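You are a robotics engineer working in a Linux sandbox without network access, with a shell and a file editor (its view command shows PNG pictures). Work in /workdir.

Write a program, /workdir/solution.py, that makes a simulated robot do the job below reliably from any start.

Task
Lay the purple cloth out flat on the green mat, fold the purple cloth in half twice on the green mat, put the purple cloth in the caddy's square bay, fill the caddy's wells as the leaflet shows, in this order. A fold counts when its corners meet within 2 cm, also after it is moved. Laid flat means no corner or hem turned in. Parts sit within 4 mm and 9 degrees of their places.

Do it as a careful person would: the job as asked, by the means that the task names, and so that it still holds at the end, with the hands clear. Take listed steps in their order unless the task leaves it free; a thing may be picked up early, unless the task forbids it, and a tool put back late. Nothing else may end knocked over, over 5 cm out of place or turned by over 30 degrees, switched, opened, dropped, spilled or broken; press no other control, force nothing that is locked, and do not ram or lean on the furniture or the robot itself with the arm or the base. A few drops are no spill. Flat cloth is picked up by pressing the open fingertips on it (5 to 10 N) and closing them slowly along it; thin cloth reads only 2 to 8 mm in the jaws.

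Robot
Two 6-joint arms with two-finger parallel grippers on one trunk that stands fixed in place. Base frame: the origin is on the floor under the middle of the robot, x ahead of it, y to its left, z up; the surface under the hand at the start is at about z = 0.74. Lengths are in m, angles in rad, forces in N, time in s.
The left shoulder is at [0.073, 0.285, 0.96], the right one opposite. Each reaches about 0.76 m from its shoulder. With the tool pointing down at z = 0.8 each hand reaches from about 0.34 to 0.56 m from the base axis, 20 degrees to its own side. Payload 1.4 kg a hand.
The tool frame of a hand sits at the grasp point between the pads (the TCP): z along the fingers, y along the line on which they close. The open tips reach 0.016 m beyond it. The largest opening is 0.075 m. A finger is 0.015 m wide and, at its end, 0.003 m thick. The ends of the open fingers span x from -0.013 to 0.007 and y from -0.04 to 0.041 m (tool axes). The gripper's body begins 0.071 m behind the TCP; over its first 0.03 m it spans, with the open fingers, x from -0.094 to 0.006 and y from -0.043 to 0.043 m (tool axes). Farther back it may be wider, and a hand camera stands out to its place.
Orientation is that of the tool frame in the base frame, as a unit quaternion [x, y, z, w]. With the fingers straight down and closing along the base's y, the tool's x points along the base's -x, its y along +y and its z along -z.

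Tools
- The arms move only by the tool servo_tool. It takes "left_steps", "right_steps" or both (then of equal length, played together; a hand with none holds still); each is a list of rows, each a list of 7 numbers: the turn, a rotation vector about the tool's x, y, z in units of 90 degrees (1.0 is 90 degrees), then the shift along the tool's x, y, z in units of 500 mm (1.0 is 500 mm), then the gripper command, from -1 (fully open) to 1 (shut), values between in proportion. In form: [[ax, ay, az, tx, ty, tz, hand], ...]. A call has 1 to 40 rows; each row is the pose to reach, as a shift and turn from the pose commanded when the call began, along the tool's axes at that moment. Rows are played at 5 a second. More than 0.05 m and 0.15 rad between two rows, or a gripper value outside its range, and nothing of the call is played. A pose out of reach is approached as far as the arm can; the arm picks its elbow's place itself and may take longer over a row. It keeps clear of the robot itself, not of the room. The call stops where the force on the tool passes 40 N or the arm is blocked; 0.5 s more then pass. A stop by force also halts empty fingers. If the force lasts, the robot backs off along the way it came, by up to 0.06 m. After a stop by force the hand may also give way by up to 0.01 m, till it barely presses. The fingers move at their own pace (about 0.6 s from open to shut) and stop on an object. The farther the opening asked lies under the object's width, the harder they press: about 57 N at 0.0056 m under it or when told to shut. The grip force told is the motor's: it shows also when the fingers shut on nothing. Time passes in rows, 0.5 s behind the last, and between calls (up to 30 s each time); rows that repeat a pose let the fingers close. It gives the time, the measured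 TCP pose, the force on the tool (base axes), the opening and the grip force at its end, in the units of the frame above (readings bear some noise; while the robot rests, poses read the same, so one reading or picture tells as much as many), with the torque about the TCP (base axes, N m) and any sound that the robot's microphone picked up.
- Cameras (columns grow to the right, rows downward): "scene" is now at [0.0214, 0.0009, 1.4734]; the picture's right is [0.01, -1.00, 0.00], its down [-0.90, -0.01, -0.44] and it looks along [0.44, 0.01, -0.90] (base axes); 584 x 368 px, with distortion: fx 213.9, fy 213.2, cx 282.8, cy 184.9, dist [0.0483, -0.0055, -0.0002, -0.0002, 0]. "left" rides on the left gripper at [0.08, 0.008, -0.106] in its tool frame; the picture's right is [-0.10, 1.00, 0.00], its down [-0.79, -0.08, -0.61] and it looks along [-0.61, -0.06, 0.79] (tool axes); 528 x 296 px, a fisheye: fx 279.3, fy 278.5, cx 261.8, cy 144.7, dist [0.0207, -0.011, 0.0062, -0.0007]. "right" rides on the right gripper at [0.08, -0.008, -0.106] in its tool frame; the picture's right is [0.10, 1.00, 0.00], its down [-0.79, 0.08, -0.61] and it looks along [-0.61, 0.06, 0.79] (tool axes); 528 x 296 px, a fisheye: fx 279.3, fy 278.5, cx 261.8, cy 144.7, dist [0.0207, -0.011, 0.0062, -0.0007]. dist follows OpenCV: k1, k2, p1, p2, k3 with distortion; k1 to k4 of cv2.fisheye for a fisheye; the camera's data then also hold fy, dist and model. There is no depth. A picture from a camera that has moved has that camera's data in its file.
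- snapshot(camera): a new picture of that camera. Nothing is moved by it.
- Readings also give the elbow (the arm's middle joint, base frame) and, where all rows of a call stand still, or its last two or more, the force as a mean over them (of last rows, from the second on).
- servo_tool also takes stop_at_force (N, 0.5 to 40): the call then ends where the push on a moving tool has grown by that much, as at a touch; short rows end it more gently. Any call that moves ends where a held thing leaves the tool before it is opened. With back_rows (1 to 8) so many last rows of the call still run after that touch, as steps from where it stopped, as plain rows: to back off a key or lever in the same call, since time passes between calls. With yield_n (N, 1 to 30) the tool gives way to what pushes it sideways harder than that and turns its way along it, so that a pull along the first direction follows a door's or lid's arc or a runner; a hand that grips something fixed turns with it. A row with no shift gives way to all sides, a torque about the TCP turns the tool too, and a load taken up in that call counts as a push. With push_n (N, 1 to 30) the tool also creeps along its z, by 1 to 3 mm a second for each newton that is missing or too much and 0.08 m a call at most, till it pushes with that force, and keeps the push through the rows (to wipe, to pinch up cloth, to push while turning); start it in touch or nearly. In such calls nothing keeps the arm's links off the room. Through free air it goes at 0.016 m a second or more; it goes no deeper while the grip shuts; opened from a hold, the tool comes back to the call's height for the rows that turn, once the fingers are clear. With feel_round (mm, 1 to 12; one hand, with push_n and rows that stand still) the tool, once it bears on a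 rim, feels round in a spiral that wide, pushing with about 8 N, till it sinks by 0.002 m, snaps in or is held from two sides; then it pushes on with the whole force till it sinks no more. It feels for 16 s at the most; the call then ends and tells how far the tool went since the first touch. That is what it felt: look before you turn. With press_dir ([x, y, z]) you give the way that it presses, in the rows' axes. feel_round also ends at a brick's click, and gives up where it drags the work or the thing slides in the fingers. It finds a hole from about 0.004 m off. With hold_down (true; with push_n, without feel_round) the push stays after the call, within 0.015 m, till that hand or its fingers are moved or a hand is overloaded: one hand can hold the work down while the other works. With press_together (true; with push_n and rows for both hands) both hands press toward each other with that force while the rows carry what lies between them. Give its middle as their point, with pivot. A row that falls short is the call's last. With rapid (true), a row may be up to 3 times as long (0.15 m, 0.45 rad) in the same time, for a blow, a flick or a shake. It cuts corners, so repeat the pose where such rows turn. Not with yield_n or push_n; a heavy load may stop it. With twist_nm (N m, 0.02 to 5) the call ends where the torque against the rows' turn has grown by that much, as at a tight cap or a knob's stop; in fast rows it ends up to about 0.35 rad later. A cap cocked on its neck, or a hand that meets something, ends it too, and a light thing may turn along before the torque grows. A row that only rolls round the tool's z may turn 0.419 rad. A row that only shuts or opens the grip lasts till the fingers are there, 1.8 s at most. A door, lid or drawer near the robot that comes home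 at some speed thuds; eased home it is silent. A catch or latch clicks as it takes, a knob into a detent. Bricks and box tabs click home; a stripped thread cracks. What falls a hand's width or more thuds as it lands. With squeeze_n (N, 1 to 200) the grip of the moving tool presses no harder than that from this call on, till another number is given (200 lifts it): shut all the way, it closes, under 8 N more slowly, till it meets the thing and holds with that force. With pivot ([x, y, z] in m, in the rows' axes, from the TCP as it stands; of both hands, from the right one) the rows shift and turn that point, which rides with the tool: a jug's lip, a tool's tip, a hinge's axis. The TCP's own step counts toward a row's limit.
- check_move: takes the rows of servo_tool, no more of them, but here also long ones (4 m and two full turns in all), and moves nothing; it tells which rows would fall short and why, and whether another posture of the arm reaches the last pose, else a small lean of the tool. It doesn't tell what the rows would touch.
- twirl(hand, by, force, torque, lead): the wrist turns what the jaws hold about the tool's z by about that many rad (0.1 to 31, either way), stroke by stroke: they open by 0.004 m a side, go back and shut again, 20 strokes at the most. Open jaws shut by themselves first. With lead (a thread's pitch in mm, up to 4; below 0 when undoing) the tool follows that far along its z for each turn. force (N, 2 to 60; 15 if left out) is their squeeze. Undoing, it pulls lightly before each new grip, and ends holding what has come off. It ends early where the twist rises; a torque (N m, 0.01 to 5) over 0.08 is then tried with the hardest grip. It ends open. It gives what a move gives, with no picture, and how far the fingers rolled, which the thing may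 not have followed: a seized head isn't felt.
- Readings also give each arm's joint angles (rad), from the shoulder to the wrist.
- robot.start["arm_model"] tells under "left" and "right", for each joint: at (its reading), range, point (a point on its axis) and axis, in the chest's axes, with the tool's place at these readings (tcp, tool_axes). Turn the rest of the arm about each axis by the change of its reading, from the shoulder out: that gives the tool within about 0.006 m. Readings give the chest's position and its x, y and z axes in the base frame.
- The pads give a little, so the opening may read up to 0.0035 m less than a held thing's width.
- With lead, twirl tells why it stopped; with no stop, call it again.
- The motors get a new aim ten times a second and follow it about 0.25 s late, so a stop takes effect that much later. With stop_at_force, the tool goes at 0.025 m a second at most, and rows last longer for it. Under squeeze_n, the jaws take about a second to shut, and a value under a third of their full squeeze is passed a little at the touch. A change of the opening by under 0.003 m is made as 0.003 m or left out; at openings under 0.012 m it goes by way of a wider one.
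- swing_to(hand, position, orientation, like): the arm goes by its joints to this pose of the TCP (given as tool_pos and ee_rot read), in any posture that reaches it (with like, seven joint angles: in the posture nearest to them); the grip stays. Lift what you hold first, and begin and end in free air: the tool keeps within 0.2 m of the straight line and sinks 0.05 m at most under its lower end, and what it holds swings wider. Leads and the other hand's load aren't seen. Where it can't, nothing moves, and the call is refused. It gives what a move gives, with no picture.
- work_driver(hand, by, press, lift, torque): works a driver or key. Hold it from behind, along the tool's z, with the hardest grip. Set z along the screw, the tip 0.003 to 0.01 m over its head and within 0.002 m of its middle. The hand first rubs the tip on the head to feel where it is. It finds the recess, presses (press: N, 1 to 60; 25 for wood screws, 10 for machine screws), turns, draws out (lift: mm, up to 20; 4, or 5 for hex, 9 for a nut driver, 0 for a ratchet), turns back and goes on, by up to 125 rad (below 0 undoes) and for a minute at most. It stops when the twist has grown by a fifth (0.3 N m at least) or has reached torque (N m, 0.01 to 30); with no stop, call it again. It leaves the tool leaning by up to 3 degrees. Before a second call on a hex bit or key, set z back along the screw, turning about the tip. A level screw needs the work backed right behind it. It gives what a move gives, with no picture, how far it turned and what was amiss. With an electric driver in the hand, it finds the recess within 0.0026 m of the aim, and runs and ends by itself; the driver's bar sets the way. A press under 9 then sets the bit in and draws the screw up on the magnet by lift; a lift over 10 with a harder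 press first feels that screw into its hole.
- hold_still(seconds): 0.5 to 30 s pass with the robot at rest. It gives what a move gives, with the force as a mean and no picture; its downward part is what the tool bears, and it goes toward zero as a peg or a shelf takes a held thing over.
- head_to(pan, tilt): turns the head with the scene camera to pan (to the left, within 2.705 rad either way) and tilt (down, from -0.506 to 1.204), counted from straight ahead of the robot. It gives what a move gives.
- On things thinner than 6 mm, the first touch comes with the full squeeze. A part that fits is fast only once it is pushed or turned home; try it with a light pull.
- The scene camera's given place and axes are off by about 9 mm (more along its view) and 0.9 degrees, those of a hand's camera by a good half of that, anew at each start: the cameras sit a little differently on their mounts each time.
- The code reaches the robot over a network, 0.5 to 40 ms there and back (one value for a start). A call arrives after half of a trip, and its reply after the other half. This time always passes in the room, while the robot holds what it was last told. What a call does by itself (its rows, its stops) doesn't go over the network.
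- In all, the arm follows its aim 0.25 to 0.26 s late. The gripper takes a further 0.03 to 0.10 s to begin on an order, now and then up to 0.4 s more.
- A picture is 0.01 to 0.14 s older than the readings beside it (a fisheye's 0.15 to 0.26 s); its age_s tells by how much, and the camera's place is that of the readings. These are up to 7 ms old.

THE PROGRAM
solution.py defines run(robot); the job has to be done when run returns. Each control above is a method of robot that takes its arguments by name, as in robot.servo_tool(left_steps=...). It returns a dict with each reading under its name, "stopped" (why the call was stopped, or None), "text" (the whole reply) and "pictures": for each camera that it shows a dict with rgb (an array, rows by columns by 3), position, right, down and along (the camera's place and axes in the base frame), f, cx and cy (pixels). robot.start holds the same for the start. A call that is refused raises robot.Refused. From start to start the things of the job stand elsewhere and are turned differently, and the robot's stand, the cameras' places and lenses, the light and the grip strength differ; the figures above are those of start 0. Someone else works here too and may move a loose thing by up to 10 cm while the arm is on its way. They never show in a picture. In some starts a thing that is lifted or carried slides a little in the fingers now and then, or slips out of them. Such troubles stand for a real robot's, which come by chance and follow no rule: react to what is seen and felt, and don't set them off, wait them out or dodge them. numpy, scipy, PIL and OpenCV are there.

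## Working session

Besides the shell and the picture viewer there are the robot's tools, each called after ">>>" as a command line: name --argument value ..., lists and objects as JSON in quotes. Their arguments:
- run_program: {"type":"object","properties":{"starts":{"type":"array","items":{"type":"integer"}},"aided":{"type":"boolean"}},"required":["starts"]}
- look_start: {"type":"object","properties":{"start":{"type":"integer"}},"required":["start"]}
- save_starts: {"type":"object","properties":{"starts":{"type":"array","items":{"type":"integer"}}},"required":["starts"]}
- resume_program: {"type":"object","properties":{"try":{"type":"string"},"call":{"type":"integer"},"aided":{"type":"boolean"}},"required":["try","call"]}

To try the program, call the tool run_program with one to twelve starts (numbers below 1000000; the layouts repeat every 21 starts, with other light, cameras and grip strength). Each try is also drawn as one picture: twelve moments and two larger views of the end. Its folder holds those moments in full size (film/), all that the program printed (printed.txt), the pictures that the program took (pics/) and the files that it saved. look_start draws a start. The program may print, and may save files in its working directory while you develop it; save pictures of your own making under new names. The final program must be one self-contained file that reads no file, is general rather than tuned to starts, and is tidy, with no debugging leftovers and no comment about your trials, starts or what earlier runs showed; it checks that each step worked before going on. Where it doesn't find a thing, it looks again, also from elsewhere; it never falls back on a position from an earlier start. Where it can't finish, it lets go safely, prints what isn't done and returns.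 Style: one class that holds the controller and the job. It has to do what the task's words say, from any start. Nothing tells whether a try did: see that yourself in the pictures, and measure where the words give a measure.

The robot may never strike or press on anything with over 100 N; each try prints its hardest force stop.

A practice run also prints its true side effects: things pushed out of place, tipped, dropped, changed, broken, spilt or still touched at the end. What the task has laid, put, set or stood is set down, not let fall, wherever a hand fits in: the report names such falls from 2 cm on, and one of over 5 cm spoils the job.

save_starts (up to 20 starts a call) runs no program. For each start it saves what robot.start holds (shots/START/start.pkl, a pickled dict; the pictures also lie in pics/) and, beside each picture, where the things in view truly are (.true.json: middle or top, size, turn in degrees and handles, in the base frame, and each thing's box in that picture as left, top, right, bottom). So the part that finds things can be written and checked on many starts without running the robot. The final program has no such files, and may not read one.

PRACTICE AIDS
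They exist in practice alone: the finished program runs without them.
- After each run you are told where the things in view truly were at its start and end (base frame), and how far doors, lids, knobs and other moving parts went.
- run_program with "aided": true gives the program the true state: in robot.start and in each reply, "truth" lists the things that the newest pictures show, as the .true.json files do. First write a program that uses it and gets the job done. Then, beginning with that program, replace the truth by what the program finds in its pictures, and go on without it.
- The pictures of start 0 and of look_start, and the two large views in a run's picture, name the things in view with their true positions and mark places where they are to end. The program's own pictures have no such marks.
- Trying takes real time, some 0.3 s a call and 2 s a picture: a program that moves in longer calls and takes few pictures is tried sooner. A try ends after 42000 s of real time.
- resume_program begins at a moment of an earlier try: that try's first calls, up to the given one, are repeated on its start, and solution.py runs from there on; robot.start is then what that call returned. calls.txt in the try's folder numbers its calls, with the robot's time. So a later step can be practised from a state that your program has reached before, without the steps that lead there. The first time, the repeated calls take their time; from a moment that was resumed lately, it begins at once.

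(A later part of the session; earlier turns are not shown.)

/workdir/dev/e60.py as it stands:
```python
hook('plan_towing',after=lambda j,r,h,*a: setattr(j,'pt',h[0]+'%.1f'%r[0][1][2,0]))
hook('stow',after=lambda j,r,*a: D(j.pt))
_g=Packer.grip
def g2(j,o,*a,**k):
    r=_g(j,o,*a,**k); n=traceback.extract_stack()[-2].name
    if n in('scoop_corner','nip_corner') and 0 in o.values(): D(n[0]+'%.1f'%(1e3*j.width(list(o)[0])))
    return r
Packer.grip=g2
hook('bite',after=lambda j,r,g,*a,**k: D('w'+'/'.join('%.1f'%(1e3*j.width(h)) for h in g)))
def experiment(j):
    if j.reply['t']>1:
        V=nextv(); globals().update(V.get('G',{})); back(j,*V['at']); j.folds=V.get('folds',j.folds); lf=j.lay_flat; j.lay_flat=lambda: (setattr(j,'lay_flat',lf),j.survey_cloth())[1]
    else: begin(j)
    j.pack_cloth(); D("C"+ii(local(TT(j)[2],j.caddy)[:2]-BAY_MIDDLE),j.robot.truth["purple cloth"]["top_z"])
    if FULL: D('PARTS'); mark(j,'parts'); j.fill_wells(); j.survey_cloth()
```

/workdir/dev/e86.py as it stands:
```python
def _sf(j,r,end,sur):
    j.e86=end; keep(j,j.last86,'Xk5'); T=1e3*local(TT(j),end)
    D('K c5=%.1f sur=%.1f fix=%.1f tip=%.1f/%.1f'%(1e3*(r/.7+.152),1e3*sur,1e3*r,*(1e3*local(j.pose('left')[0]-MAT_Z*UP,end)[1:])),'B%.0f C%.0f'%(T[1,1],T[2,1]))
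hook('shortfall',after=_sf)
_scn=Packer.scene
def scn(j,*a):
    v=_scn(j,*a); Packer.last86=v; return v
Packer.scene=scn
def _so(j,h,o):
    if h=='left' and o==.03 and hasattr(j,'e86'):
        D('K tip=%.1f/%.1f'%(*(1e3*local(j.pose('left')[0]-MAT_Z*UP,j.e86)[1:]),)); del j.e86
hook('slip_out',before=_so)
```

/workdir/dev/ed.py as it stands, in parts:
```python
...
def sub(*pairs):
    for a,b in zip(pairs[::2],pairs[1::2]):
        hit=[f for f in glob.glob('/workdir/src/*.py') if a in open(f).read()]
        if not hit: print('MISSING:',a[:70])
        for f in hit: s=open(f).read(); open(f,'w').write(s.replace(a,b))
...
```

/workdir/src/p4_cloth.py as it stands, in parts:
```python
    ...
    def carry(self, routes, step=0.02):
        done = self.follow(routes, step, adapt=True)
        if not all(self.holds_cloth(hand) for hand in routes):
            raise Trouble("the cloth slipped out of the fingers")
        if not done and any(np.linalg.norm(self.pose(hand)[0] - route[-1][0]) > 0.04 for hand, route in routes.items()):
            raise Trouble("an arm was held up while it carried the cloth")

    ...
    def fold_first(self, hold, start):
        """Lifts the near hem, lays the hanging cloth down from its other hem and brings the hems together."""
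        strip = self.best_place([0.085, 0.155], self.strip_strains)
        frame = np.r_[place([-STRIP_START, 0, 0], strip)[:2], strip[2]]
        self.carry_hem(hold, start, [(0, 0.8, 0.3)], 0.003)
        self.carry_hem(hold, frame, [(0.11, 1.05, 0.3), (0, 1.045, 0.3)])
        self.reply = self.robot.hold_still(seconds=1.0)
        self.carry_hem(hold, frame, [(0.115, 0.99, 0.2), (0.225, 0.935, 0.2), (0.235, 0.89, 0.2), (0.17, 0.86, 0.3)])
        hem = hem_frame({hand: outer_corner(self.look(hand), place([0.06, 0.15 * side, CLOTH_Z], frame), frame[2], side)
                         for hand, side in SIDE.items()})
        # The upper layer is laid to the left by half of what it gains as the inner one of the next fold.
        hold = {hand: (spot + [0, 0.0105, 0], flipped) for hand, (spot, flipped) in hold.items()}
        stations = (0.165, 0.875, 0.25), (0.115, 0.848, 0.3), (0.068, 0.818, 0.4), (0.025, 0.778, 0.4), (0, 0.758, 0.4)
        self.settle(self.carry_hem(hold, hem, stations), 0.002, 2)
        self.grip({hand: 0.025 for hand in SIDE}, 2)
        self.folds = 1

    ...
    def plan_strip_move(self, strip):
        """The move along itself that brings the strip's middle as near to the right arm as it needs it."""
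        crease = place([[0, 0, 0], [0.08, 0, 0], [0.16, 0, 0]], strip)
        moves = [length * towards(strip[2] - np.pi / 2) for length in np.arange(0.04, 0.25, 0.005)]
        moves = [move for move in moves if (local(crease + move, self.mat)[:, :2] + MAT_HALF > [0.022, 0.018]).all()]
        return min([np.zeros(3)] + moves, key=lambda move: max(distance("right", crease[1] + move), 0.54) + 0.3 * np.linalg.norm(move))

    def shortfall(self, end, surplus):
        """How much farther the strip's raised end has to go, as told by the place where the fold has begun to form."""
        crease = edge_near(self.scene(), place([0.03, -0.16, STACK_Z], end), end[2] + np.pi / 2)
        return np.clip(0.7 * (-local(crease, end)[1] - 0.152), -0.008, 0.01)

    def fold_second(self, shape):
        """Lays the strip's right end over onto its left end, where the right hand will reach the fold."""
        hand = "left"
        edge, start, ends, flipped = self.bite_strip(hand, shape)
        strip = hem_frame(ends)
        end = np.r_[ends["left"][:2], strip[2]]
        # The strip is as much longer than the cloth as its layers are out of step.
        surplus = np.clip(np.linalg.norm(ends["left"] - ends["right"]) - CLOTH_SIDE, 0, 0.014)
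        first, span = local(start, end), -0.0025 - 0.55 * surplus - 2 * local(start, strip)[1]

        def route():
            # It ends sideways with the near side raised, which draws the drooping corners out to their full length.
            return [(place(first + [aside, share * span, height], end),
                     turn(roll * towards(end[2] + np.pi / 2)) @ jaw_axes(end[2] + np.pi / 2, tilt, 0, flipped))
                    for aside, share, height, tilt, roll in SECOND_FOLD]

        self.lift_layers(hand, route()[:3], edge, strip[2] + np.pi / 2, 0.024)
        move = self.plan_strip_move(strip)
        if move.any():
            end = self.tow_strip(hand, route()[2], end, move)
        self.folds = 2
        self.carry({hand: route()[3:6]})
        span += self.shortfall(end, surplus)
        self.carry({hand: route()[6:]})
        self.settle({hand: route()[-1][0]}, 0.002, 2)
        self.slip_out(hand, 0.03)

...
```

>>> run_program --starts '[1000,1001,1002,1003,1004,1005,1006,1007,1008,1009,1010,1011]'

```text
start 1000: the program ran to its end; ended at 640 s after 403 calls; force stops 0; side effects: none; picture: runs/219_start1000/film.png
truly, at the start (base frame, m): purple cloth middle [0.466, -0.227, 0.749], its own corners [[0.565, -0.271, 0.762], [0.284, -0.21, 0.766], [0.341, -0.21, 0.748], [0.628, -0.17, 0.744]], 42% lying open; green mat top [0.499, 0.062, 0.741], turned -82.0 degrees; caddy's square bay top [0.593, -0.408, 0.745], turned -82.0 degrees; wax tin middle [0.367, -0.499, 0.76], turned 136.0 degrees; chrome paste tin middle [0.439, -0.627, 0.76], turned 69.0 degrees; alloy polish bottle middle [0.345, -0.366, 0.782], turned -81.0 degrees; touch-up paint bottle middle [0.451, -0.516, 0.77], turned -21.0 degrees; visor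 spray bottle middle [0.41, -0.563, 0.785], turned -87.0 degrees; saddle soap bottle middle [0.43, -0.404, 0.78], turned 171.0 degrees; spoke brush middle [0.334, -0.569, 0.777], turned 102.0 degrees
truly, at the end (base frame, m): purple cloth middle [0.575, -0.408, 0.758], its own corners [[0.495, -0.336, 0.759], [0.496, -0.341, 0.754], [0.499, -0.346, 0.748], [0.504, -0.346, 0.765]], 26% lying open; green mat top [0.499, 0.062, 0.741], turned -82.0 degrees; caddy's square bay top [0.573, -0.41, 0.745], turned -85.0 degrees; wax tin middle [0.523, -0.54, 0.765], turned 140.0 degrees; chrome paste tin middle [0.585, -0.535, 0.765], turned 14.0 degrees; alloy polish bottle middle [0.643, -0.53, 0.787], turned -91.0 degrees; touch-up paint bottle middle [0.521, -0.602, 0.775], turned -27.0 degrees; visor spray bottle middle [0.607, -0.594, 0.79], turned -62.0 degrees; saddle soap bottle middle [0.654, -0.589, 0.785], turned 167.0 degrees; spoke brush middle [0.562, -0.599, 0.782], turned 148.0 degrees; orange t-shirt middle [0.303, 0.427, 0.777], its own corners (two of the hem, then the upper outer ends) [[0.231, 0.416, 0.741], [0.299, 0.44, 0.741], [0.369, 0.34, 0.741], [0.242, 0.503, 0.741]], the middle of its top edge [0.383, 0.427, 0.747], 19% lying open

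start 1001: the program ran to its end; ended at 625 s after 392 calls; force stops 1, the hardest at 49 N; side effects: none; picture: runs/219_start1001/film.png
truly, at the start (base frame, m): purple cloth middle [0.511, 0.047, 0.749], its own corners [[0.604, -0.008, 0.762], [0.332, 0.086, 0.766], [0.388, 0.079, 0.748], [0.678, 0.085, 0.743]], 43% lying open; green mat top [0.557, 0.338, 0.741], turned -89.0 degrees; caddy's square bay top [0.596, -0.14, 0.745], turned -89.0 degrees; wax tin middle [0.418, -0.08, 0.76], turned -17.0 degrees; chrome paste tin middle [0.442, -0.241, 0.76], turned 85.0 degrees; alloy polish bottle middle [0.447, -0.323, 0.782], turned -72.0 degrees; touch-up paint bottle middle [0.341, -0.212, 0.77], turned 87.0 degrees; visor spray bottle middle [0.353, -0.359, 0.785], turned 80.0 degrees; saddle soap bottle middle [0.401, -0.165, 0.78], turned -20.0 degrees; spoke brush middle [0.331, -0.023, 0.777], turned 53.0 degrees
truly, at the end (base frame, m): purple cloth middle [0.596, -0.14, 0.758], its own corners [[0.532, -0.059, 0.76], [0.522, -0.066, 0.757], [0.523, -0.07, 0.75], [0.532, -0.07, 0.768]], 26% lying open; green mat top [0.557, 0.338, 0.741], turned -89.0 degrees; caddy's square bay top [0.596, -0.14, 0.745], turned -89.0 degrees; wax tin middle [0.537, -0.267, 0.765], turned -43.0 degrees; chrome paste tin middle [0.598, -0.266, 0.765], turned 80.0 degrees; alloy polish bottle middle [0.657, -0.265, 0.787], turned -67.0 degrees; touch-up paint bottle middle [0.53, -0.327, 0.775], turned 67.0 degrees; visor spray bottle middle [0.616, -0.326, 0.79], turned 89.0 degrees; saddle soap bottle middle [0.664, -0.328, 0.785], turned -44.0 degrees; spoke brush middle [0.571, -0.327, 0.782], turned 5.0 degrees; orange t-shirt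 middle [0.406, 0.723, 0.778], its own corners (two of the hem, then the upper outer ends) [[0.332, 0.722, 0.741], [0.403, 0.737, 0.741], [0.461, 0.63, 0.741], [0.354, 0.806, 0.741]], the middle of its top edge [0.485, 0.715, 0.747], 19% lying open

start 1002: the program ran to its end; ended at 628 s after 392 calls; force stops 0; side effects: none; picture: runs/219_start1002/film.png
truly, at the start (base frame, m): purple cloth middle [0.52, 0.054, 0.749], its own corners [[0.604, -0.013, 0.762], [0.348, 0.118, 0.766], [0.402, 0.103, 0.748], [0.69, 0.069, 0.743]], 43% lying open; green mat top [0.606, 0.336, 0.741], turned -97.0 degrees; caddy's square bay top [0.577, -0.143, 0.745], turned -97.0 degrees; wax tin middle [0.334, -0.17, 0.76], turned -175.0 degrees; chrome paste tin middle [0.393, -0.343, 0.76], turned -31.0 degrees; alloy polish bottle middle [0.401, -0.262, 0.782], turned 119.0 degrees; touch-up paint bottle middle [0.326, -0.303, 0.77], turned -99.0 degrees; visor spray bottle middle [0.313, -0.243, 0.785], turned 140.0 degrees; saddle soap bottle middle [0.358, -0.074, 0.78], turned 42.0 degrees; spoke brush middle [0.417, -0.145, 0.777], turned -44.0 degrees; caddy middle [0.57, -0.203, 0.755], turned -97.0 degrees
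truly, at the end (base frame, m): purple cloth middle [0.572, -0.148, 0.758], its own corners [[0.506, -0.072, 0.759], [0.51, -0.068, 0.755], [0.515, -0.073, 0.748], [0.502, -0.073, 0.765]], 26% lying open; green mat top [0.606, 0.336, 0.741], turned -97.0 degrees; caddy's square bay top [0.577, -0.143, 0.745], turned -97.0 degrees; wax tin middle [0.501, -0.261, 0.765], turned 164.0 degrees; chrome paste tin middle [0.564, -0.269, 0.765], turned -20.0 degrees; alloy polish bottle middle [0.62, -0.275, 0.787], turned 111.0 degrees; touch-up paint bottle middle [0.486, -0.321, 0.775], turned -119.0 degrees; visor spray bottle middle [0.571, -0.33, 0.79], turned 124.0 degrees; saddle soap bottle middle [0.619, -0.335, 0.785], turned 3.0 degrees; spoke brush middle [0.526, -0.325, 0.782], turned -71.0 degrees

start 1003: the program ran to its end; ended at 652 s after 403 calls; force stops 0; side effects: none; picture: runs/219_start1003/film.png
truly, at the start (base frame, m): purple cloth middle [0.491, -0.181, 0.749], its own corners [[0.589, -0.226, 0.762], [0.309, -0.16, 0.766], [0.366, -0.162, 0.748], [0.654, -0.126, 0.743]], 43% lying open; green mat top [0.507, 0.113, 0.741], turned -83.0 degrees; caddy's square bay top [0.595, -0.359, 0.745], turned -83.0 degrees; wax tin middle [0.443, -0.525, 0.76], turned 32.0 degrees; chrome paste tin middle [0.366, -0.461, 0.76], turned -83.0 degrees; alloy polish bottle middle [0.317, -0.226, 0.782], turned -176.0 degrees; touch-up paint bottle middle [0.447, -0.423, 0.77], turned -144.0 degrees; visor spray bottle middle [0.449, -0.604, 0.785], turned -143.0 degrees; saddle soap bottle middle [0.365, -0.397, 0.78], turned 143.0 degrees; spoke brush middle [0.441, -0.335, 0.777], turned 30.0 degrees; caddy middle [0.602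, -0.419, 0.755], turned -83.0 degrees
truly, at the end (base frame, m): purple cloth middle [0.582, -0.361, 0.758], its own corners [[0.5, -0.291, 0.761], [0.507, -0.292, 0.755], [0.507, -0.3, 0.748], [0.509, -0.296, 0.768]], 26% lying open; green mat top [0.507, 0.113, 0.741], turned -83.0 degrees; caddy's square bay top [0.58, -0.359, 0.745], turned -86.0 degrees; wax tin middle [0.527, -0.489, 0.765], turned 42.0 degrees; chrome paste tin middle [0.591, -0.485, 0.765], turned -103.0 degrees; alloy polish bottle middle [0.647, -0.481, 0.787], turned 111.0 degrees; touch-up paint bottle middle [0.524, -0.55, 0.775], turned -156.0 degrees; visor spray bottle middle [0.611, -0.544, 0.79], turned -113.0 degrees; saddle soap bottle middle [0.658, -0.541, 0.785], turned 138.0 degrees; spoke brush middle [0.568, -0.547, 0.782], turned 8.0 degrees; orange t-shirt middle [0.318, 0.482, 0.777], its own corners (two of the hem, then the upper outer ends) [[0.245, 0.472, 0.741], [0.314, 0.494, 0.741], [0.382, 0.393, 0.741], [0.258, 0.558, 0.741]], the middle of its top edge [0.398, 0.48, 0.747], 19% lying open

start 1004: the program ran to its end; ended at 575 s after 364 calls; force stops 0; side effects: none; picture: runs/219_start1004/film.png
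truly, at the start (base frame, m): purple cloth middle [0.489, 0.094, 0.749], its own corners [[0.573, 0.027, 0.762], [0.317, 0.157, 0.766], [0.371, 0.142, 0.748], [0.659, 0.109, 0.743]], 43% lying open; green mat top [0.574, 0.376, 0.741], turned -97.0 degrees; caddy's square bay top [0.547, -0.103, 0.745], turned -97.0 degrees; wax tin middle [0.394, -0.046, 0.76], turned 115.0 degrees; chrome paste tin middle [0.305, -0.214, 0.76], turned 105.0 degrees; alloy polish bottle middle [0.362, -0.145, 0.782], turned 16.0 degrees; touch-up paint bottle middle [0.297, -0.124, 0.77], turned 53.0 degrees; visor spray bottle middle [0.376, -0.301, 0.785], turned -156.0 degrees; saddle soap bottle middle [0.306, -0.041, 0.78], turned -69.0 degrees; spoke brush middle [0.387, -0.239, 0.777], turned -69.0 degrees; caddy middle [0.54, -0.163, 0.755], turned -97.0 degrees
truly, at the end (base frame, m): purple cloth middle [0.533, -0.11, 0.758], its own corners [[0.467, -0.036, 0.76], [0.476, -0.028, 0.757], [0.478, -0.033, 0.75], [0.46, -0.038, 0.773]], 26% lying open; green mat top [0.574, 0.376, 0.741], turned -97.0 degrees; caddy's square bay top [0.547, -0.103, 0.745], turned -97.0 degrees; wax tin middle [0.472, -0.22, 0.765], turned 87.0 degrees; chrome paste tin middle [0.533, -0.228, 0.765], turned 78.0 degrees; alloy polish bottle middle [0.591, -0.235, 0.787], turned -5.0 degrees; touch-up paint bottle middle [0.457, -0.28, 0.775], turned 10.0 degrees; visor spray bottle middle [0.542, -0.29, 0.79], turned -154.0 degrees; saddle soap bottle middle [0.59, -0.295, 0.785], turned -114.0 degrees; spoke brush middle [0.497, -0.284, 0.782], turned -60.0 degrees

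start 1005: the program ran to its end; ended at 624 s after 397 calls; force stops 0; side effects: none; picture: runs/219_start1005/film.png
truly, at the start (base frame, m): purple cloth middle [0.41, -0.176, 0.749], its own corners [[0.506, -0.225, 0.762], [0.229, -0.147, 0.766], [0.286, -0.151, 0.748], [0.575, -0.128, 0.743]], 43% lying open; green mat top [0.439, 0.117, 0.741], turned -85.0 degrees; caddy's square bay top [0.506, -0.357, 0.745], turned -85.0 degrees; wax tin middle [0.338, -0.324, 0.76], turned -78.0 degrees; chrome paste tin middle [0.366, -0.425, 0.76], turned -81.0 degrees; alloy polish bottle middle [0.303, -0.437, 0.782], turned -162.0 degrees; touch-up paint bottle middle [0.307, -0.499, 0.77], turned 20.0 degrees; visor spray bottle middle [0.368, -0.494, 0.785], turned -38.0 degrees; saddle soap bottle middle [0.232, -0.352, 0.78], turned 24.0 degrees; spoke brush middle [0.323, -0.565, 0.777], turned 166.0 degrees; caddy middle [0.511, -0.418, 0.755], turned -85.0 degrees
truly, at the end (base frame, m): purple cloth middle [0.516, -0.361, 0.759], its own corners [[0.453, -0.28, 0.759], [0.441, -0.288, 0.756], [0.443, -0.296, 0.748], [0.45, -0.292, 0.766]], 26% lying open; green mat top [0.439, 0.117, 0.741], turned -85.0 degrees; caddy's square bay top [0.506, -0.357, 0.745], turned -85.0 degrees; wax tin middle [0.458, -0.488, 0.765], turned -99.0 degrees; chrome paste tin middle [0.517, -0.483, 0.765], turned -80.0 degrees; alloy polish bottle middle [0.574, -0.478, 0.787], turned -133.0 degrees; touch-up paint bottle middle [0.454, -0.548, 0.775], turned 27.0 degrees; visor spray bottle middle [0.538, -0.542, 0.79], turned -32.0 degrees; saddle soap bottle middle [0.586, -0.538, 0.785], turned 88.0 degrees; spoke brush middle [0.492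, -0.545, 0.782], turned 170.0 degrees; orange t-shirt middle [0.265, 0.493, 0.778], its own corners (two of the hem, then the upper outer ends) [[0.192, 0.487, 0.741], [0.261, 0.506, 0.741], [0.326, 0.403, 0.741], [0.208, 0.572, 0.741]], the middle of its top edge [0.344, 0.489, 0.747], 19% lying open
Trying again, as the visor spray bottle did not go into its well.

start 1006: the program ran to its end; ended at 905 s after 590 calls; force stops 1, the hardest at 40 N; side effects: none; picture: runs/219_start1006/film.png
truly, at the start (base frame, m): purple cloth middle [0.477, 0.059, 0.749], its own corners [[0.584, 0.065, 0.762], [0.306, -0.009, 0.766], [0.357, 0.016, 0.748], [0.594, 0.184, 0.743]], 43% lying open; green mat top [0.352, 0.326, 0.741], turned -55.0 degrees; caddy's square bay top [0.651, -0.049, 0.745], turned -55.0 degrees; wax tin middle [0.549, -0.165, 0.76], turned -64.0 degrees; chrome paste tin middle [0.569, -0.356, 0.76], turned 127.0 degrees; alloy polish bottle middle [0.506, -0.255, 0.782], turned -2.0 degrees; touch-up paint bottle middle [0.423, -0.13, 0.77], turned 67.0 degrees; visor spray bottle middle [0.578, -0.227, 0.785], turned 84.0 degrees; saddle soap bottle middle [0.474, -0.201, 0.78], turned 53.0 degrees; spoke brush middle [0.474, -0.079, 0.777], turned 132.0 degrees
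truly, at the end (base frame, m): purple cloth middle [0.641, -0.052, 0.758], its own corners [[0.54, -0.025, 0.757], [0.551, -0.004, 0.759], [0.553, -0.019, 0.748], [0.542, -0.022, 0.766]], 28% lying open; green mat top [0.352, 0.326, 0.741], turned -55.0 degrees; caddy's square bay top [0.635, -0.059, 0.745], turned -65.0 degrees; wax tin middle [0.634, -0.198, 0.765], turned -101.0 degrees; chrome paste tin middle [0.69, -0.175, 0.765], turned 121.0 degrees; alloy polish bottle middle [0.742, -0.149, 0.787], turned -66.0 degrees; touch-up paint bottle middle [0.652, -0.257, 0.775], turned 45.0 degrees; visor spray bottle middle [0.73, -0.221, 0.79], turned 80.0 degrees; saddle soap bottle middle [0.773, -0.201, 0.785], turned 52.0 degrees; spoke brush middle [0.689, -0.24, 0.782], turned 107.0 degrees; orange t-shirt middle [0.011, 0.561, 0.778], its own corners (two of the hem, then the upper outer ends) [[-0.048, 0.518, 0.741], [0.002, 0.57, 0.741], [0.11, 0.514, 0.741], [-0.077, 0.6, 0.741]], the middle of its top edge [0.082, 0.598, 0.747], 19% lying open; folded yellow t-shirt middle [0.196, 0.702, 0.771], turned -54.0 degrees; folded blue t-shirt middle [0.209, 0.702, 0.75], turned -56.0 degrees

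start 1007: the program ran to its end; ended at 744 s after 487 calls; force stops 0; side effects: none; picture: runs/219_start1007/film.png
truly, at the start (base frame, m): purple cloth middle [0.516, -0.191, 0.749], its own corners [[0.617, -0.229, 0.762], [0.333, -0.183, 0.766], [0.389, -0.181, 0.748], [0.674, -0.124, 0.743]], 43% lying open; green mat top [0.511, 0.104, 0.741], turned -79.0 degrees; caddy's square bay top [0.631, -0.36, 0.745], turned -79.0 degrees; wax tin middle [0.493, -0.434, 0.76], turned -71.0 degrees; chrome paste tin middle [0.487, -0.528, 0.76], turned -114.0 degrees; alloy polish bottle middle [0.471, -0.35, 0.782], turned 72.0 degrees; touch-up paint bottle middle [0.429, -0.458, 0.77], turned 133.0 degrees; visor spray bottle middle [0.402, -0.535, 0.785], turned 51.0 degrees; saddle soap bottle middle [0.359, -0.311, 0.78], turned 93.0 degrees; spoke brush middle [0.479, -0.604, 0.777], turned 114.0 degrees
truly, at the end (base frame, m): purple cloth middle [0.603, -0.358, 0.757], its own corners [[0.516, -0.301, 0.76], [0.517, -0.302, 0.754], [0.521, -0.301, 0.748], [0.518, -0.311, 0.766]], 28% lying open; green mat top [0.511, 0.104, 0.741], turned -79.0 degrees; caddy's square bay top [0.607, -0.365, 0.745], turned -81.0 degrees; wax tin middle [0.569, -0.498, 0.765], turned -126.0 degrees; chrome paste tin middle [0.626, -0.489, 0.765], turned -69.0 degrees; alloy polish bottle middle [0.684, -0.481, 0.787], turned 47.0 degrees; touch-up paint bottle middle [0.567, -0.56, 0.775], turned 131.0 degrees; visor spray bottle middle [0.652, -0.547, 0.79], turned 81.0 degrees; saddle soap bottle middle [0.699, -0.539, 0.785], turned 76.0 degrees; spoke brush middle [0.608, -0.554, 0.782], turned 135.0 degrees; orange t-shirt middle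 [0.296, 0.458, 0.777], its own corners (two of the hem, then the upper outer ends) [[0.223, 0.443, 0.741], [0.291, 0.47, 0.741], [0.366, 0.374, 0.741], [0.231, 0.529, 0.741]], the middle of its top edge [0.375, 0.462, 0.747], 19% lying open
Trying again, as the fingers missed the wax tin.

start 1008: the program ran to its end; ended at 557 s after 361 calls; force stops 0; side effects: none; picture: runs/219_start1008/film.png
truly, at the start (base frame, m): purple cloth middle [0.394, -0.103, 0.749], its own corners [[0.497, -0.137, 0.762], [0.211, -0.103, 0.766], [0.267, -0.099, 0.748], [0.549, -0.03, 0.743]], 43% lying open; green mat top [0.376, 0.191, 0.741], turned -77.0 degrees; caddy's square bay top [0.517, -0.268, 0.745], turned -77.0 degrees; wax tin middle [0.315, -0.39, 0.76], turned 96.0 degrees; chrome paste tin middle [0.383, -0.455, 0.76], turned -109.0 degrees; alloy polish bottle middle [0.378, -0.337, 0.782], turned -143.0 degrees; touch-up paint bottle middle [0.245, -0.412, 0.77], turned -130.0 degrees; visor spray bottle middle [0.303, -0.475, 0.785], turned 6.0 degrees; saddle soap bottle middle [0.279, -0.33, 0.78], turned 141.0 degrees; spoke brush middle [0.24, -0.201, 0.777], turned -31.0 degrees
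truly, at the end (base frame, m): purple cloth middle [0.517, -0.258, 0.758], its own corners [[0.435, -0.195, 0.762], [0.435, -0.196, 0.756], [0.434, -0.21, 0.749], [0.44, -0.194, 0.769]], 26% lying open; green mat top [0.376, 0.191, 0.741], turned -77.0 degrees; caddy's square bay top [0.517, -0.268, 0.745], turned -77.0 degrees; wax tin middle [0.487, -0.404, 0.765], turned 101.0 degrees; chrome paste tin middle [0.548, -0.389, 0.765], turned -94.0 degrees; alloy polish bottle middle [0.603, -0.377, 0.787], turned -145.0 degrees; touch-up paint bottle middle [0.493, -0.465, 0.775], turned -77.0 degrees; visor spray bottle middle [0.577, -0.445, 0.79], turned 34.0 degrees; saddle soap bottle middle [0.623, -0.434, 0.785], turned -157.0 degrees; spoke brush middle [0.533, -0.455, 0.782], turned -122.0 degrees; orange t-shirt middle [0.146, 0.535, 0.778], its own corners (two of the hem, then the upper outer ends) [[0.075, 0.517, 0.741], [0.141, 0.547, 0.741], [0.22, 0.455, 0.741], [0.078, 0.604, 0.741]], the middle of its top edge [0.225, 0.543, 0.747], 19% lying open; folded yellow t-shirt middle [0.369, 0.599, 0.771], turned -75.0 degrees; folded blue t-shirt middle [0.382, 0.594, 0.75], turned -78.0 degrees

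start 1009: the program ran to its end; ended at 553 s after 361 calls; force stops 0; side effects: none; picture: runs/219_start1009/film.png
truly, at the start (base frame, m): purple cloth middle [0.424, -0.207, 0.749], its own corners [[0.522, -0.254, 0.762], [0.242, -0.185, 0.766], [0.299, -0.187, 0.748], [0.587, -0.154, 0.743]], 43% lying open; green mat top [0.443, 0.087, 0.741], turned -84.0 degrees; caddy's square bay top [0.526, -0.386, 0.745], turned -84.0 degrees; wax tin middle [0.265, -0.42, 0.76], turned 27.0 degrees; chrome paste tin middle [0.364, -0.424, 0.76], turned 151.0 degrees; alloy polish bottle middle [0.278, -0.541, 0.782], turned 158.0 degrees; touch-up paint bottle middle [0.348, -0.5, 0.77], turned -160.0 degrees; visor spray bottle middle [0.312, -0.651, 0.785], turned 33.0 degrees; saddle soap bottle middle [0.374, -0.335, 0.78], turned 28.0 degrees; spoke brush middle [0.405, -0.608, 0.777], turned 71.0 degrees
truly, at the end (base frame, m): purple cloth middle [0.523, -0.382, 0.758], its own corners [[0.44, -0.314, 0.757], [0.436, -0.327, 0.756], [0.44, -0.335, 0.749], [0.441, -0.327, 0.767]], 28% lying open; green mat top [0.443, 0.087, 0.741], turned -84.0 degrees; caddy's square bay top [0.526, -0.386, 0.745], turned -84.0 degrees; wax tin middle [0.479, -0.517, 0.765], turned 74.0 degrees; chrome paste tin middle [0.541, -0.51, 0.765], turned 149.0 degrees; alloy polish bottle middle [0.598, -0.504, 0.787], turned -156.0 degrees; touch-up paint bottle middle [0.48, -0.578, 0.775], turned -159.0 degrees; visor spray bottle middle [0.563, -0.569, 0.79], turned 76.0 degrees; saddle soap bottle middle [0.611, -0.564, 0.785], turned 16.0 degrees; spoke brush middle [0.518, -0.574, 0.782], turned 89.0 degrees; orange t-shirt middle [0.257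, 0.456, 0.778], its own corners (two of the hem, then the upper outer ends) [[0.184, 0.448, 0.741], [0.253, 0.469, 0.741], [0.321, 0.368, 0.741], [0.198, 0.534, 0.741]], the middle of its top edge [0.336, 0.455, 0.747], 19% lying open

start 1010: the program ran to its end; ended at 612 s after 395 calls; force stops 0; side effects: none; picture: runs/219_start1010/film.png
truly, at the start (base frame, m): purple cloth middle [0.501, 0.01, 0.749], its own corners [[0.594, -0.045, 0.762], [0.322, 0.05, 0.766], [0.378, 0.042, 0.748], [0.668, 0.048, 0.743]], 43% lying open; green mat top [0.548, 0.301, 0.741], turned -89.0 degrees; caddy's square bay top [0.585, -0.177, 0.745], turned -89.0 degrees; wax tin middle [0.412, -0.128, 0.76], turned -57.0 degrees; chrome paste tin middle [0.372, -0.392, 0.76], turned -126.0 degrees; alloy polish bottle middle [0.427, -0.319, 0.782], turned -61.0 degrees; touch-up paint bottle middle [0.361, -0.295, 0.77], turned 110.0 degrees; visor spray bottle middle [0.364, -0.221, 0.785], turned -42.0 degrees; saddle soap bottle middle [0.31, -0.083, 0.78], turned 64.0 degrees; spoke brush middle [0.422, -0.212, 0.777], turned 42.0 degrees
truly, at the end (base frame, m): purple cloth middle [0.578, -0.184, 0.757], its own corners [[0.501, -0.12, 0.762], [0.5, -0.114, 0.757], [0.503, -0.119, 0.748], [0.502, -0.123, 0.768]], 26% lying open; green mat top [0.548, 0.301, 0.741], turned -89.0 degrees; caddy's square bay top [0.585, -0.177, 0.745], turned -89.0 degrees; wax tin middle [0.526, -0.305, 0.765], turned -84.0 degrees; chrome paste tin middle [0.587, -0.303, 0.765], turned -116.0 degrees; alloy polish bottle middle [0.646, -0.303, 0.787], turned -57.0 degrees; touch-up paint bottle middle [0.519, -0.365, 0.775], turned 100.0 degrees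; visor spray bottle middle [0.605, -0.363, 0.79], turned -63.0 degrees; saddle soap bottle middle [0.653, -0.365, 0.785], turned -2.0 degrees; spoke brush middle [0.56, -0.364, 0.782], turned 21.0 degrees; orange t-shirt middle [0.397, 0.687, 0.778], its own corners (two of the hem, then the upper outer ends) [[0.324, 0.685, 0.741], [0.395, 0.7, 0.741], [0.453, 0.592, 0.741], [0.346, 0.769, 0.741]], the middle of its top edge [0.477, 0.678, 0.747], 19% lying open

start 1011: the program ran to its end; ended at 634 s after 391 calls; force stops 0; side effects: none; picture: runs/219_start1011/film.png
truly, at the start (base frame, m): purple cloth middle [0.547, 0.027, 0.749], its own corners [[0.631, -0.041, 0.762], [0.375, 0.091, 0.766], [0.43, 0.075, 0.748], [0.718, 0.041, 0.743]], 43% lying open; green mat top [0.633, 0.309, 0.741], turned -97.0 degrees; caddy's square bay top [0.605, -0.17, 0.745], turned -97.0 degrees; wax tin middle [0.457, -0.186, 0.76], turned -97.0 degrees; chrome paste tin middle [0.376, -0.358, 0.76], turned -109.0 degrees; alloy polish bottle middle [0.419, -0.284, 0.782], turned -168.0 degrees; touch-up paint bottle middle [0.451, -0.083, 0.77], turned -45.0 degrees; visor spray bottle middle [0.367, -0.117, 0.785], turned 2.0 degrees; saddle soap bottle middle [0.354, -0.186, 0.78], turned 33.0 degrees; spoke brush middle [0.329, -0.271, 0.777], turned 82.0 degrees; caddy middle [0.598, -0.231, 0.755], turned -97.0 degrees
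truly, at the end (base frame, m): purple cloth middle [0.596, -0.173, 0.758], its own corners [[0.531, -0.098, 0.76], [0.536, -0.089, 0.757], [0.536, -0.099, 0.748], [0.53, -0.095, 0.766]], 28% lying open; green mat top [0.633, 0.309, 0.741], turned -97.0 degrees; caddy's square bay top [0.605, -0.17, 0.745], turned -97.0 degrees; wax tin middle [0.531, -0.288, 0.765], turned -111.0 degrees; chrome paste tin middle [0.59, -0.295, 0.765], turned -99.0 degrees; alloy polish bottle middle [0.647, -0.303, 0.787], turned -171.0 degrees; touch-up paint bottle middle [0.515, -0.347, 0.775], turned -80.0 degrees; visor spray bottle middle [0.599, -0.357, 0.79], turned -35.0 degrees; saddle soap bottle middle [0.647, -0.363, 0.785], turned 14.0 degrees; spoke brush middle [0.554, -0.352, 0.782], turned 65.0 degrees
```

```bash
cd /workdir && ls runs/219_start1006 | head -20 && python3 - <<'Q'
import numpy as np
from scipy.spatial.distance import cdist
C={1000:[[495,-336],[496,-341],[499,-346],[504,-346]],1001:[[532,-59],[522,-66],[523,-70],[532,-70]],1002:[[506,-72],[510,-68],[515,-73],[502,-73]],
1003:[[500,-291],[507,-292],[507,-300],[509,-296]],1004:[[467,-36],[476,-28],[478,-33],[460,-38]],1005:[[453,-280],[441,-288],[443,-296],[450,-292]],
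1006:[[540,-25],[551,-4],[553,-19],[542,-22]],1007:[[516,-301],[517,-302],[521,-301],[518,-311]],1008:[[435,-195],[435,-196],[434,-210],[440,-194]],
1009:[[440,-314],[436,-327],[440,-335],[441,-327]],1010:[[501,-120],[500,-114],[503,-119],[502,-123]],1011:[[531,-98],[536,-89],[536,-99],[530,-95]]}
print({k:round(cdist(v,v).max(),1) for k,v in C.items()})
Q
```

```text
calls.txt
film
film.png
pics
printed.txt
solution.py
{1000: np.float64(13.5), 1001: np.float64(14.2), 1002: np.float64(13.0), 1003: np.float64(11.4), 1004: np.float64(18.9), 1005: np.float64(18.9), 1006: np.float64(23.7), 1007: np.float64(10.4), 1008: np.float64(17.1), 1009: np.float64(21.0), 1010: np.float64(9.2), 1011: np.float64(10.3)}
```

View /workdir/runs/219_start1006/film.png

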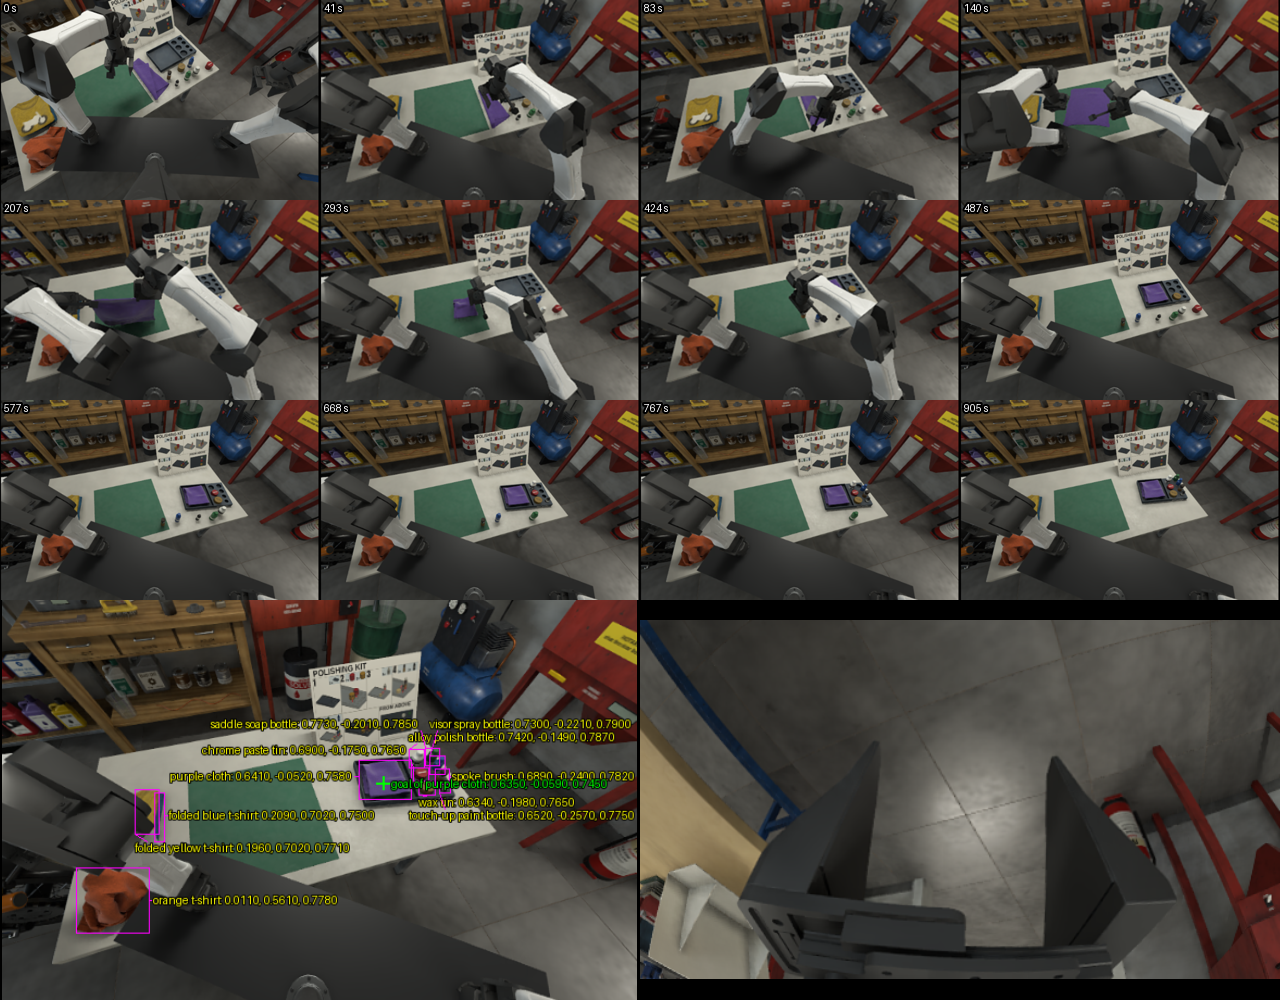

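```bash
cd /workdir && cat > dev/t130.py <<'Q'
import glob,re,sys,numpy as np
np.set_printoptions(precision=1,suppress=True,linewidth=200)
def load(runs):
    X=[]
    for r in runs:
      for d in sorted(glob.glob('/workdir/runs/%s_*/dbg.txt'%r)):
        t=open(d).read().split('PARTS')[0]; s=int(d.split('start')[1].split('/')[0])
        k=re.findall(r'w(\S+)\n(?:tow(\d+).*\n)?K c5=(\S+) sur=(\S+) fix=(\S+)',t); m=re.findall(r'^@\d+ A(\S+)/(\S+) B(\S+)/(\S+) D(\S+)/(\S+) M(\d+)',t,re.M)
        f=re.findall(r'^@\d+ A(\S+)/(\S+) B(\S+)/(\S+)$',t,re.M)
        if len(k)==1 and len(m)>1: X.append([int(r),s,s%21,float(k[0][1] or 0),float(k[0][0]),*map(float,k[0][2:4]),*map(float,f[-1]),*map(float,m[0]),*map(float,m[-1])])
    return np.array(X)
if __name__=='__main__':
    X=load(sys.argv[1].split(','))
    if len(sys.argv)>2:
        for x in X[np.argsort(X[:,3])]: print(*x[1:4].astype(int),'|',*x[4:7],'|',*x[7:11].astype(int),'|',*x[11:18].astype(int),'|',*x[18:].astype(int))
    for n,s in (('notow',X[:,3]==0),('tow',X[:,3]>0)):
        Y=X[s]; print(n,len(Y),'f1',Y[:,7:11].mean(0),Y[:,7:11].std(0)); print(' mat',Y[:,11:18].mean(0),Y[:,11:18].std(0)); print(' bay',Y[:,18:].mean(0),Y[:,18:].std(0)); print(' inc',(Y[:,18:]-Y[:,11:18]).mean(0),(Y[:,18:]-Y[:,11:18]).std(0))
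Q
python3 dev/t130.py 217,218 v
```

```text
484 1 0 | 5.3 155.2 5.7 | -2 14 -3 8 | 5 6 -4 8 4 1 11 | 2 16 -3 12 5 9 16
489 6 0 | 6.5 150.9 5.6 | 3 12 -2 9 | 18 12 -2 10 16 9 22 | 4 19 -3 10 12 11 19
496 13 0 | 7.0 154.5 4.6 | -1 12 -5 7 | 4 13 -4 7 -1 4 14 | -2 13 -3 7 0 3 13
495 12 0 | 4.6 158.8 2.8 | 0 12 -3 6 | 6 9 -5 -4 1 -6 17 | 6 10 -4 -5 2 -9 19
503 20 0 | 6.4 152.7 7.3 | 0 14 -6 9 | 6 7 1 11 7 6 11 | -6 7 -3 11 -1 4 11
501 18 0 | 7.0 148.1 0.0 | 0 6 -7 1 | 6 14 -7 1 -3 -1 18 | -3 15 -8 1 -5 1 15
494 11 40 | 8.0 163.5 9.8 | -3 15 -3 13 | -1 7 -1 7 -2 -4 11 | -7 3 -1 5 -7 -11 17
515 11 40 | 6.4 156.0 5.7 | -4 13 -2 10 | 7 18 -2 9 8 9 19 | -4 14 -2 4 -4 0 15
499 16 40 | 6.8 156.7 8.4 | -3 14 -2 10 | 4 10 4 10 3 9 11 | -2 11 1 9 5 9 11
504 0 60 | 6.8 153.5 2.2 | 1 11 -4 5 | 5 9 -2 4 1 -2 12 | 5 15 -1 6 6 2 16
483 0 75 | 7.4 151.7 2.9 | 1 14 -6 5 | -4 6 -5 5 -7 -4 10 | -5 15 -1 9 -4 0 16
488 5 140 | 6.6 155.6 9.5 | -12 17 -3 10 | -1 4 -2 13 10 11 15 | -4 -2 0 10 5 -1 13
487 4 140 | 4.6 152.6 4.8 | 0 14 -2 8 | -2 0 -3 9 2 -1 11 | -6 -2 -1 6 1 0 9
486 3 145 | 6.4 151.8 5.9 | 5 11 1 9 | 10 7 0 11 11 5 13 | -1 -1 0 10 2 -1 11
500 17 145 | 4.6 158.6 7.1 | -1 15 -7 8 | -2 8 -8 6 5 4 13 | -8 3 -5 11 -2 0 12
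493 10 145 | 5.6 152.4 4.0 | 7 12 -3 8 | 6 4 -5 8 4 2 12 | -7 -2 -3 8 -8 -7 16
490 7 150 | 6.5 154.3 0.7 | 6 10 -7 3 | 4 7 -4 3 0 -4 12 | -3 5 -7 -2 -8 -10 16
497 14 150 | 4.7 157.6 10.4 | -4 18 -3 12 | 4 11 -2 9 9 10 13 | -2 10 -2 7 5 5 10
491 8 150 | 6.9 147.0 1.3 | -1 11 0 6 | 9 -1 0 6 6 -1 11 | -1 -3 0 6 -2 -4 10
498 15 155 | 8.1 151.7 6.2 | 12 15 -5 6 | 0 2 -6 8 0 2 10 | -6 1 -3 8 -2 4 9
513 9 165 | 7.0 158.3 2.3 | -9 11 3 6 | -1 6 1 8 7 -2 12 | 1 10 3 5 7 1 11
485 2 165 | 7.7 153.4 7.4 | 2 12 -1 9 | 6 6 -1 10 -1 0 10 | -5 6 -3 12 -10 2 12
492 9 170 | 6.8 152.8 7.4 | 4 17 6 12 | 11 12 6 12 3 8 16 | -7 -2 3 7 -7 -4 15
502 19 170 | 6.4 154.7 7.0 | 6 16 -1 9 | 11 8 0 8 0 5 14 | -2 4 -2 8 -4 1 8
notow 6 f1 [ 0.  11.7 -4.3  6.7] [1.5 2.7 1.8 2.7]
 mat [ 7.5 10.2 -3.5  5.5  4.   2.2 15.5] [4.8 3.  2.5 5.3 6.3 4.9 3.9]
 bay [ 0.2 13.3 -4.   6.   2.2  3.2 15.5] [4.2 3.9 1.8 6.1 5.3 6.4 2.9]
 inc [-7.3  3.2 -0.5  0.5 -1.8  1.   0. ] [4.9 3.9 1.8 1.6 3.3 3.7 2.8]
tow 18 f1 [ 0.4 13.7 -2.2  8.3] [5.7 2.4 3.2 2.6]
 mat [ 3.7  6.9 -1.7  8.1  3.3  2.6 12.5] [4.7 4.3 3.3 2.6 4.6 5.  2.3]
 bay [-3.6  4.7 -1.3  7.2 -1.5 -0.8 12.6] [3.2 6.2 2.4 3.1 5.3 4.9 2.9]
 inc [-7.2 -2.2  0.3 -0.9 -4.8 -3.4  0.1] [5.  5.1 2.2 2.8 5.  5.2 3.3]
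```

```bash
cd /workdir && python3 - <<'Q'
import sys; sys.path.insert(0,'dev')
from ed import *
sub('''        # The upper layer is laid to the left by half of what it gains as the inner one of the next fold.
        hold = {hand: (spot + [0, 0.0105, 0], flipped) for hand, (spot, flipped) in hold.items()}
''','''        # The upper layer is laid to the left by half of what it gains as the inner one of the next fold.
        # That is less if the strip is drawn along for that fold.
        aside = 0.0125 - 0.026 * np.linalg.norm(self.plan_strip_move(hem))
        hold = {hand: (spot + [0, aside, 0], flipped) for hand, (spot, flipped) in hold.items()}
''','def shortfall(self, end, surplus)','def shortfall(self, end)',
'''        self.folds = 2
        self.carry({hand: route()[3:6]})
        span += self.shortfall(end, surplus)
''','''        # The farther the strip was drawn, the more its upper layers fall back once they are let go.
        allowance = np.array([0.028, 0.036]) * (np.linalg.norm(move) - 0.11)
        first[0] += allowance[0]
        self.folds = 2
        self.carry({hand: route()[3:6]})
        span += allowance[1] + self.shortfall(end)
''')
s=open('dev/e86.py').read().replace('def _sf(j,r,end,sur):','def _sf(j,r,end):\n    import sys; sur=sys._getframe(2).f_locals["surplus"]'); open('dev/e86.py','w').write(s)
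Q
grep -n "allowance\|aside = 0.0125" src/p4_cloth.py; ./mk.sh dev/cl.py dev/pa.py dev/ca.py dev/half.py dev/e60.py dev/e86.py; cat dev/e65.py
```

```text
331:        aside = 0.0125 - 0.026 * np.linalg.norm(self.plan_strip_move(hem))
398:        allowance = np.array([0.028, 0.036]) * (np.linalg.norm(move) - 0.11)
399:        first[0] += allowance[0]
402:        span += allowance[1] + self.shortfall(end)
NO ATTR last86 2225
NO ATTR pt 2209
def step(j,t):
    j.snapshot('scene'); T=TT(j); T=T-T[2]
    if t: d=np.round(1e3*(T-j.T9)@about_z(j.mat[2])).astype(int); D(t,*['%d/%d'%tuple(d[i,:2]) for i in(0,1,3)])
    j.T9=T
hook('bite',before=lambda j,*a: j.folds==2 and step(j,''),after=lambda j,*a: j.folds==2 and step(j,'b'))
hook('slip_out',before=lambda j,h,o: o==STOW_OPENING and step(j,'t'))
```

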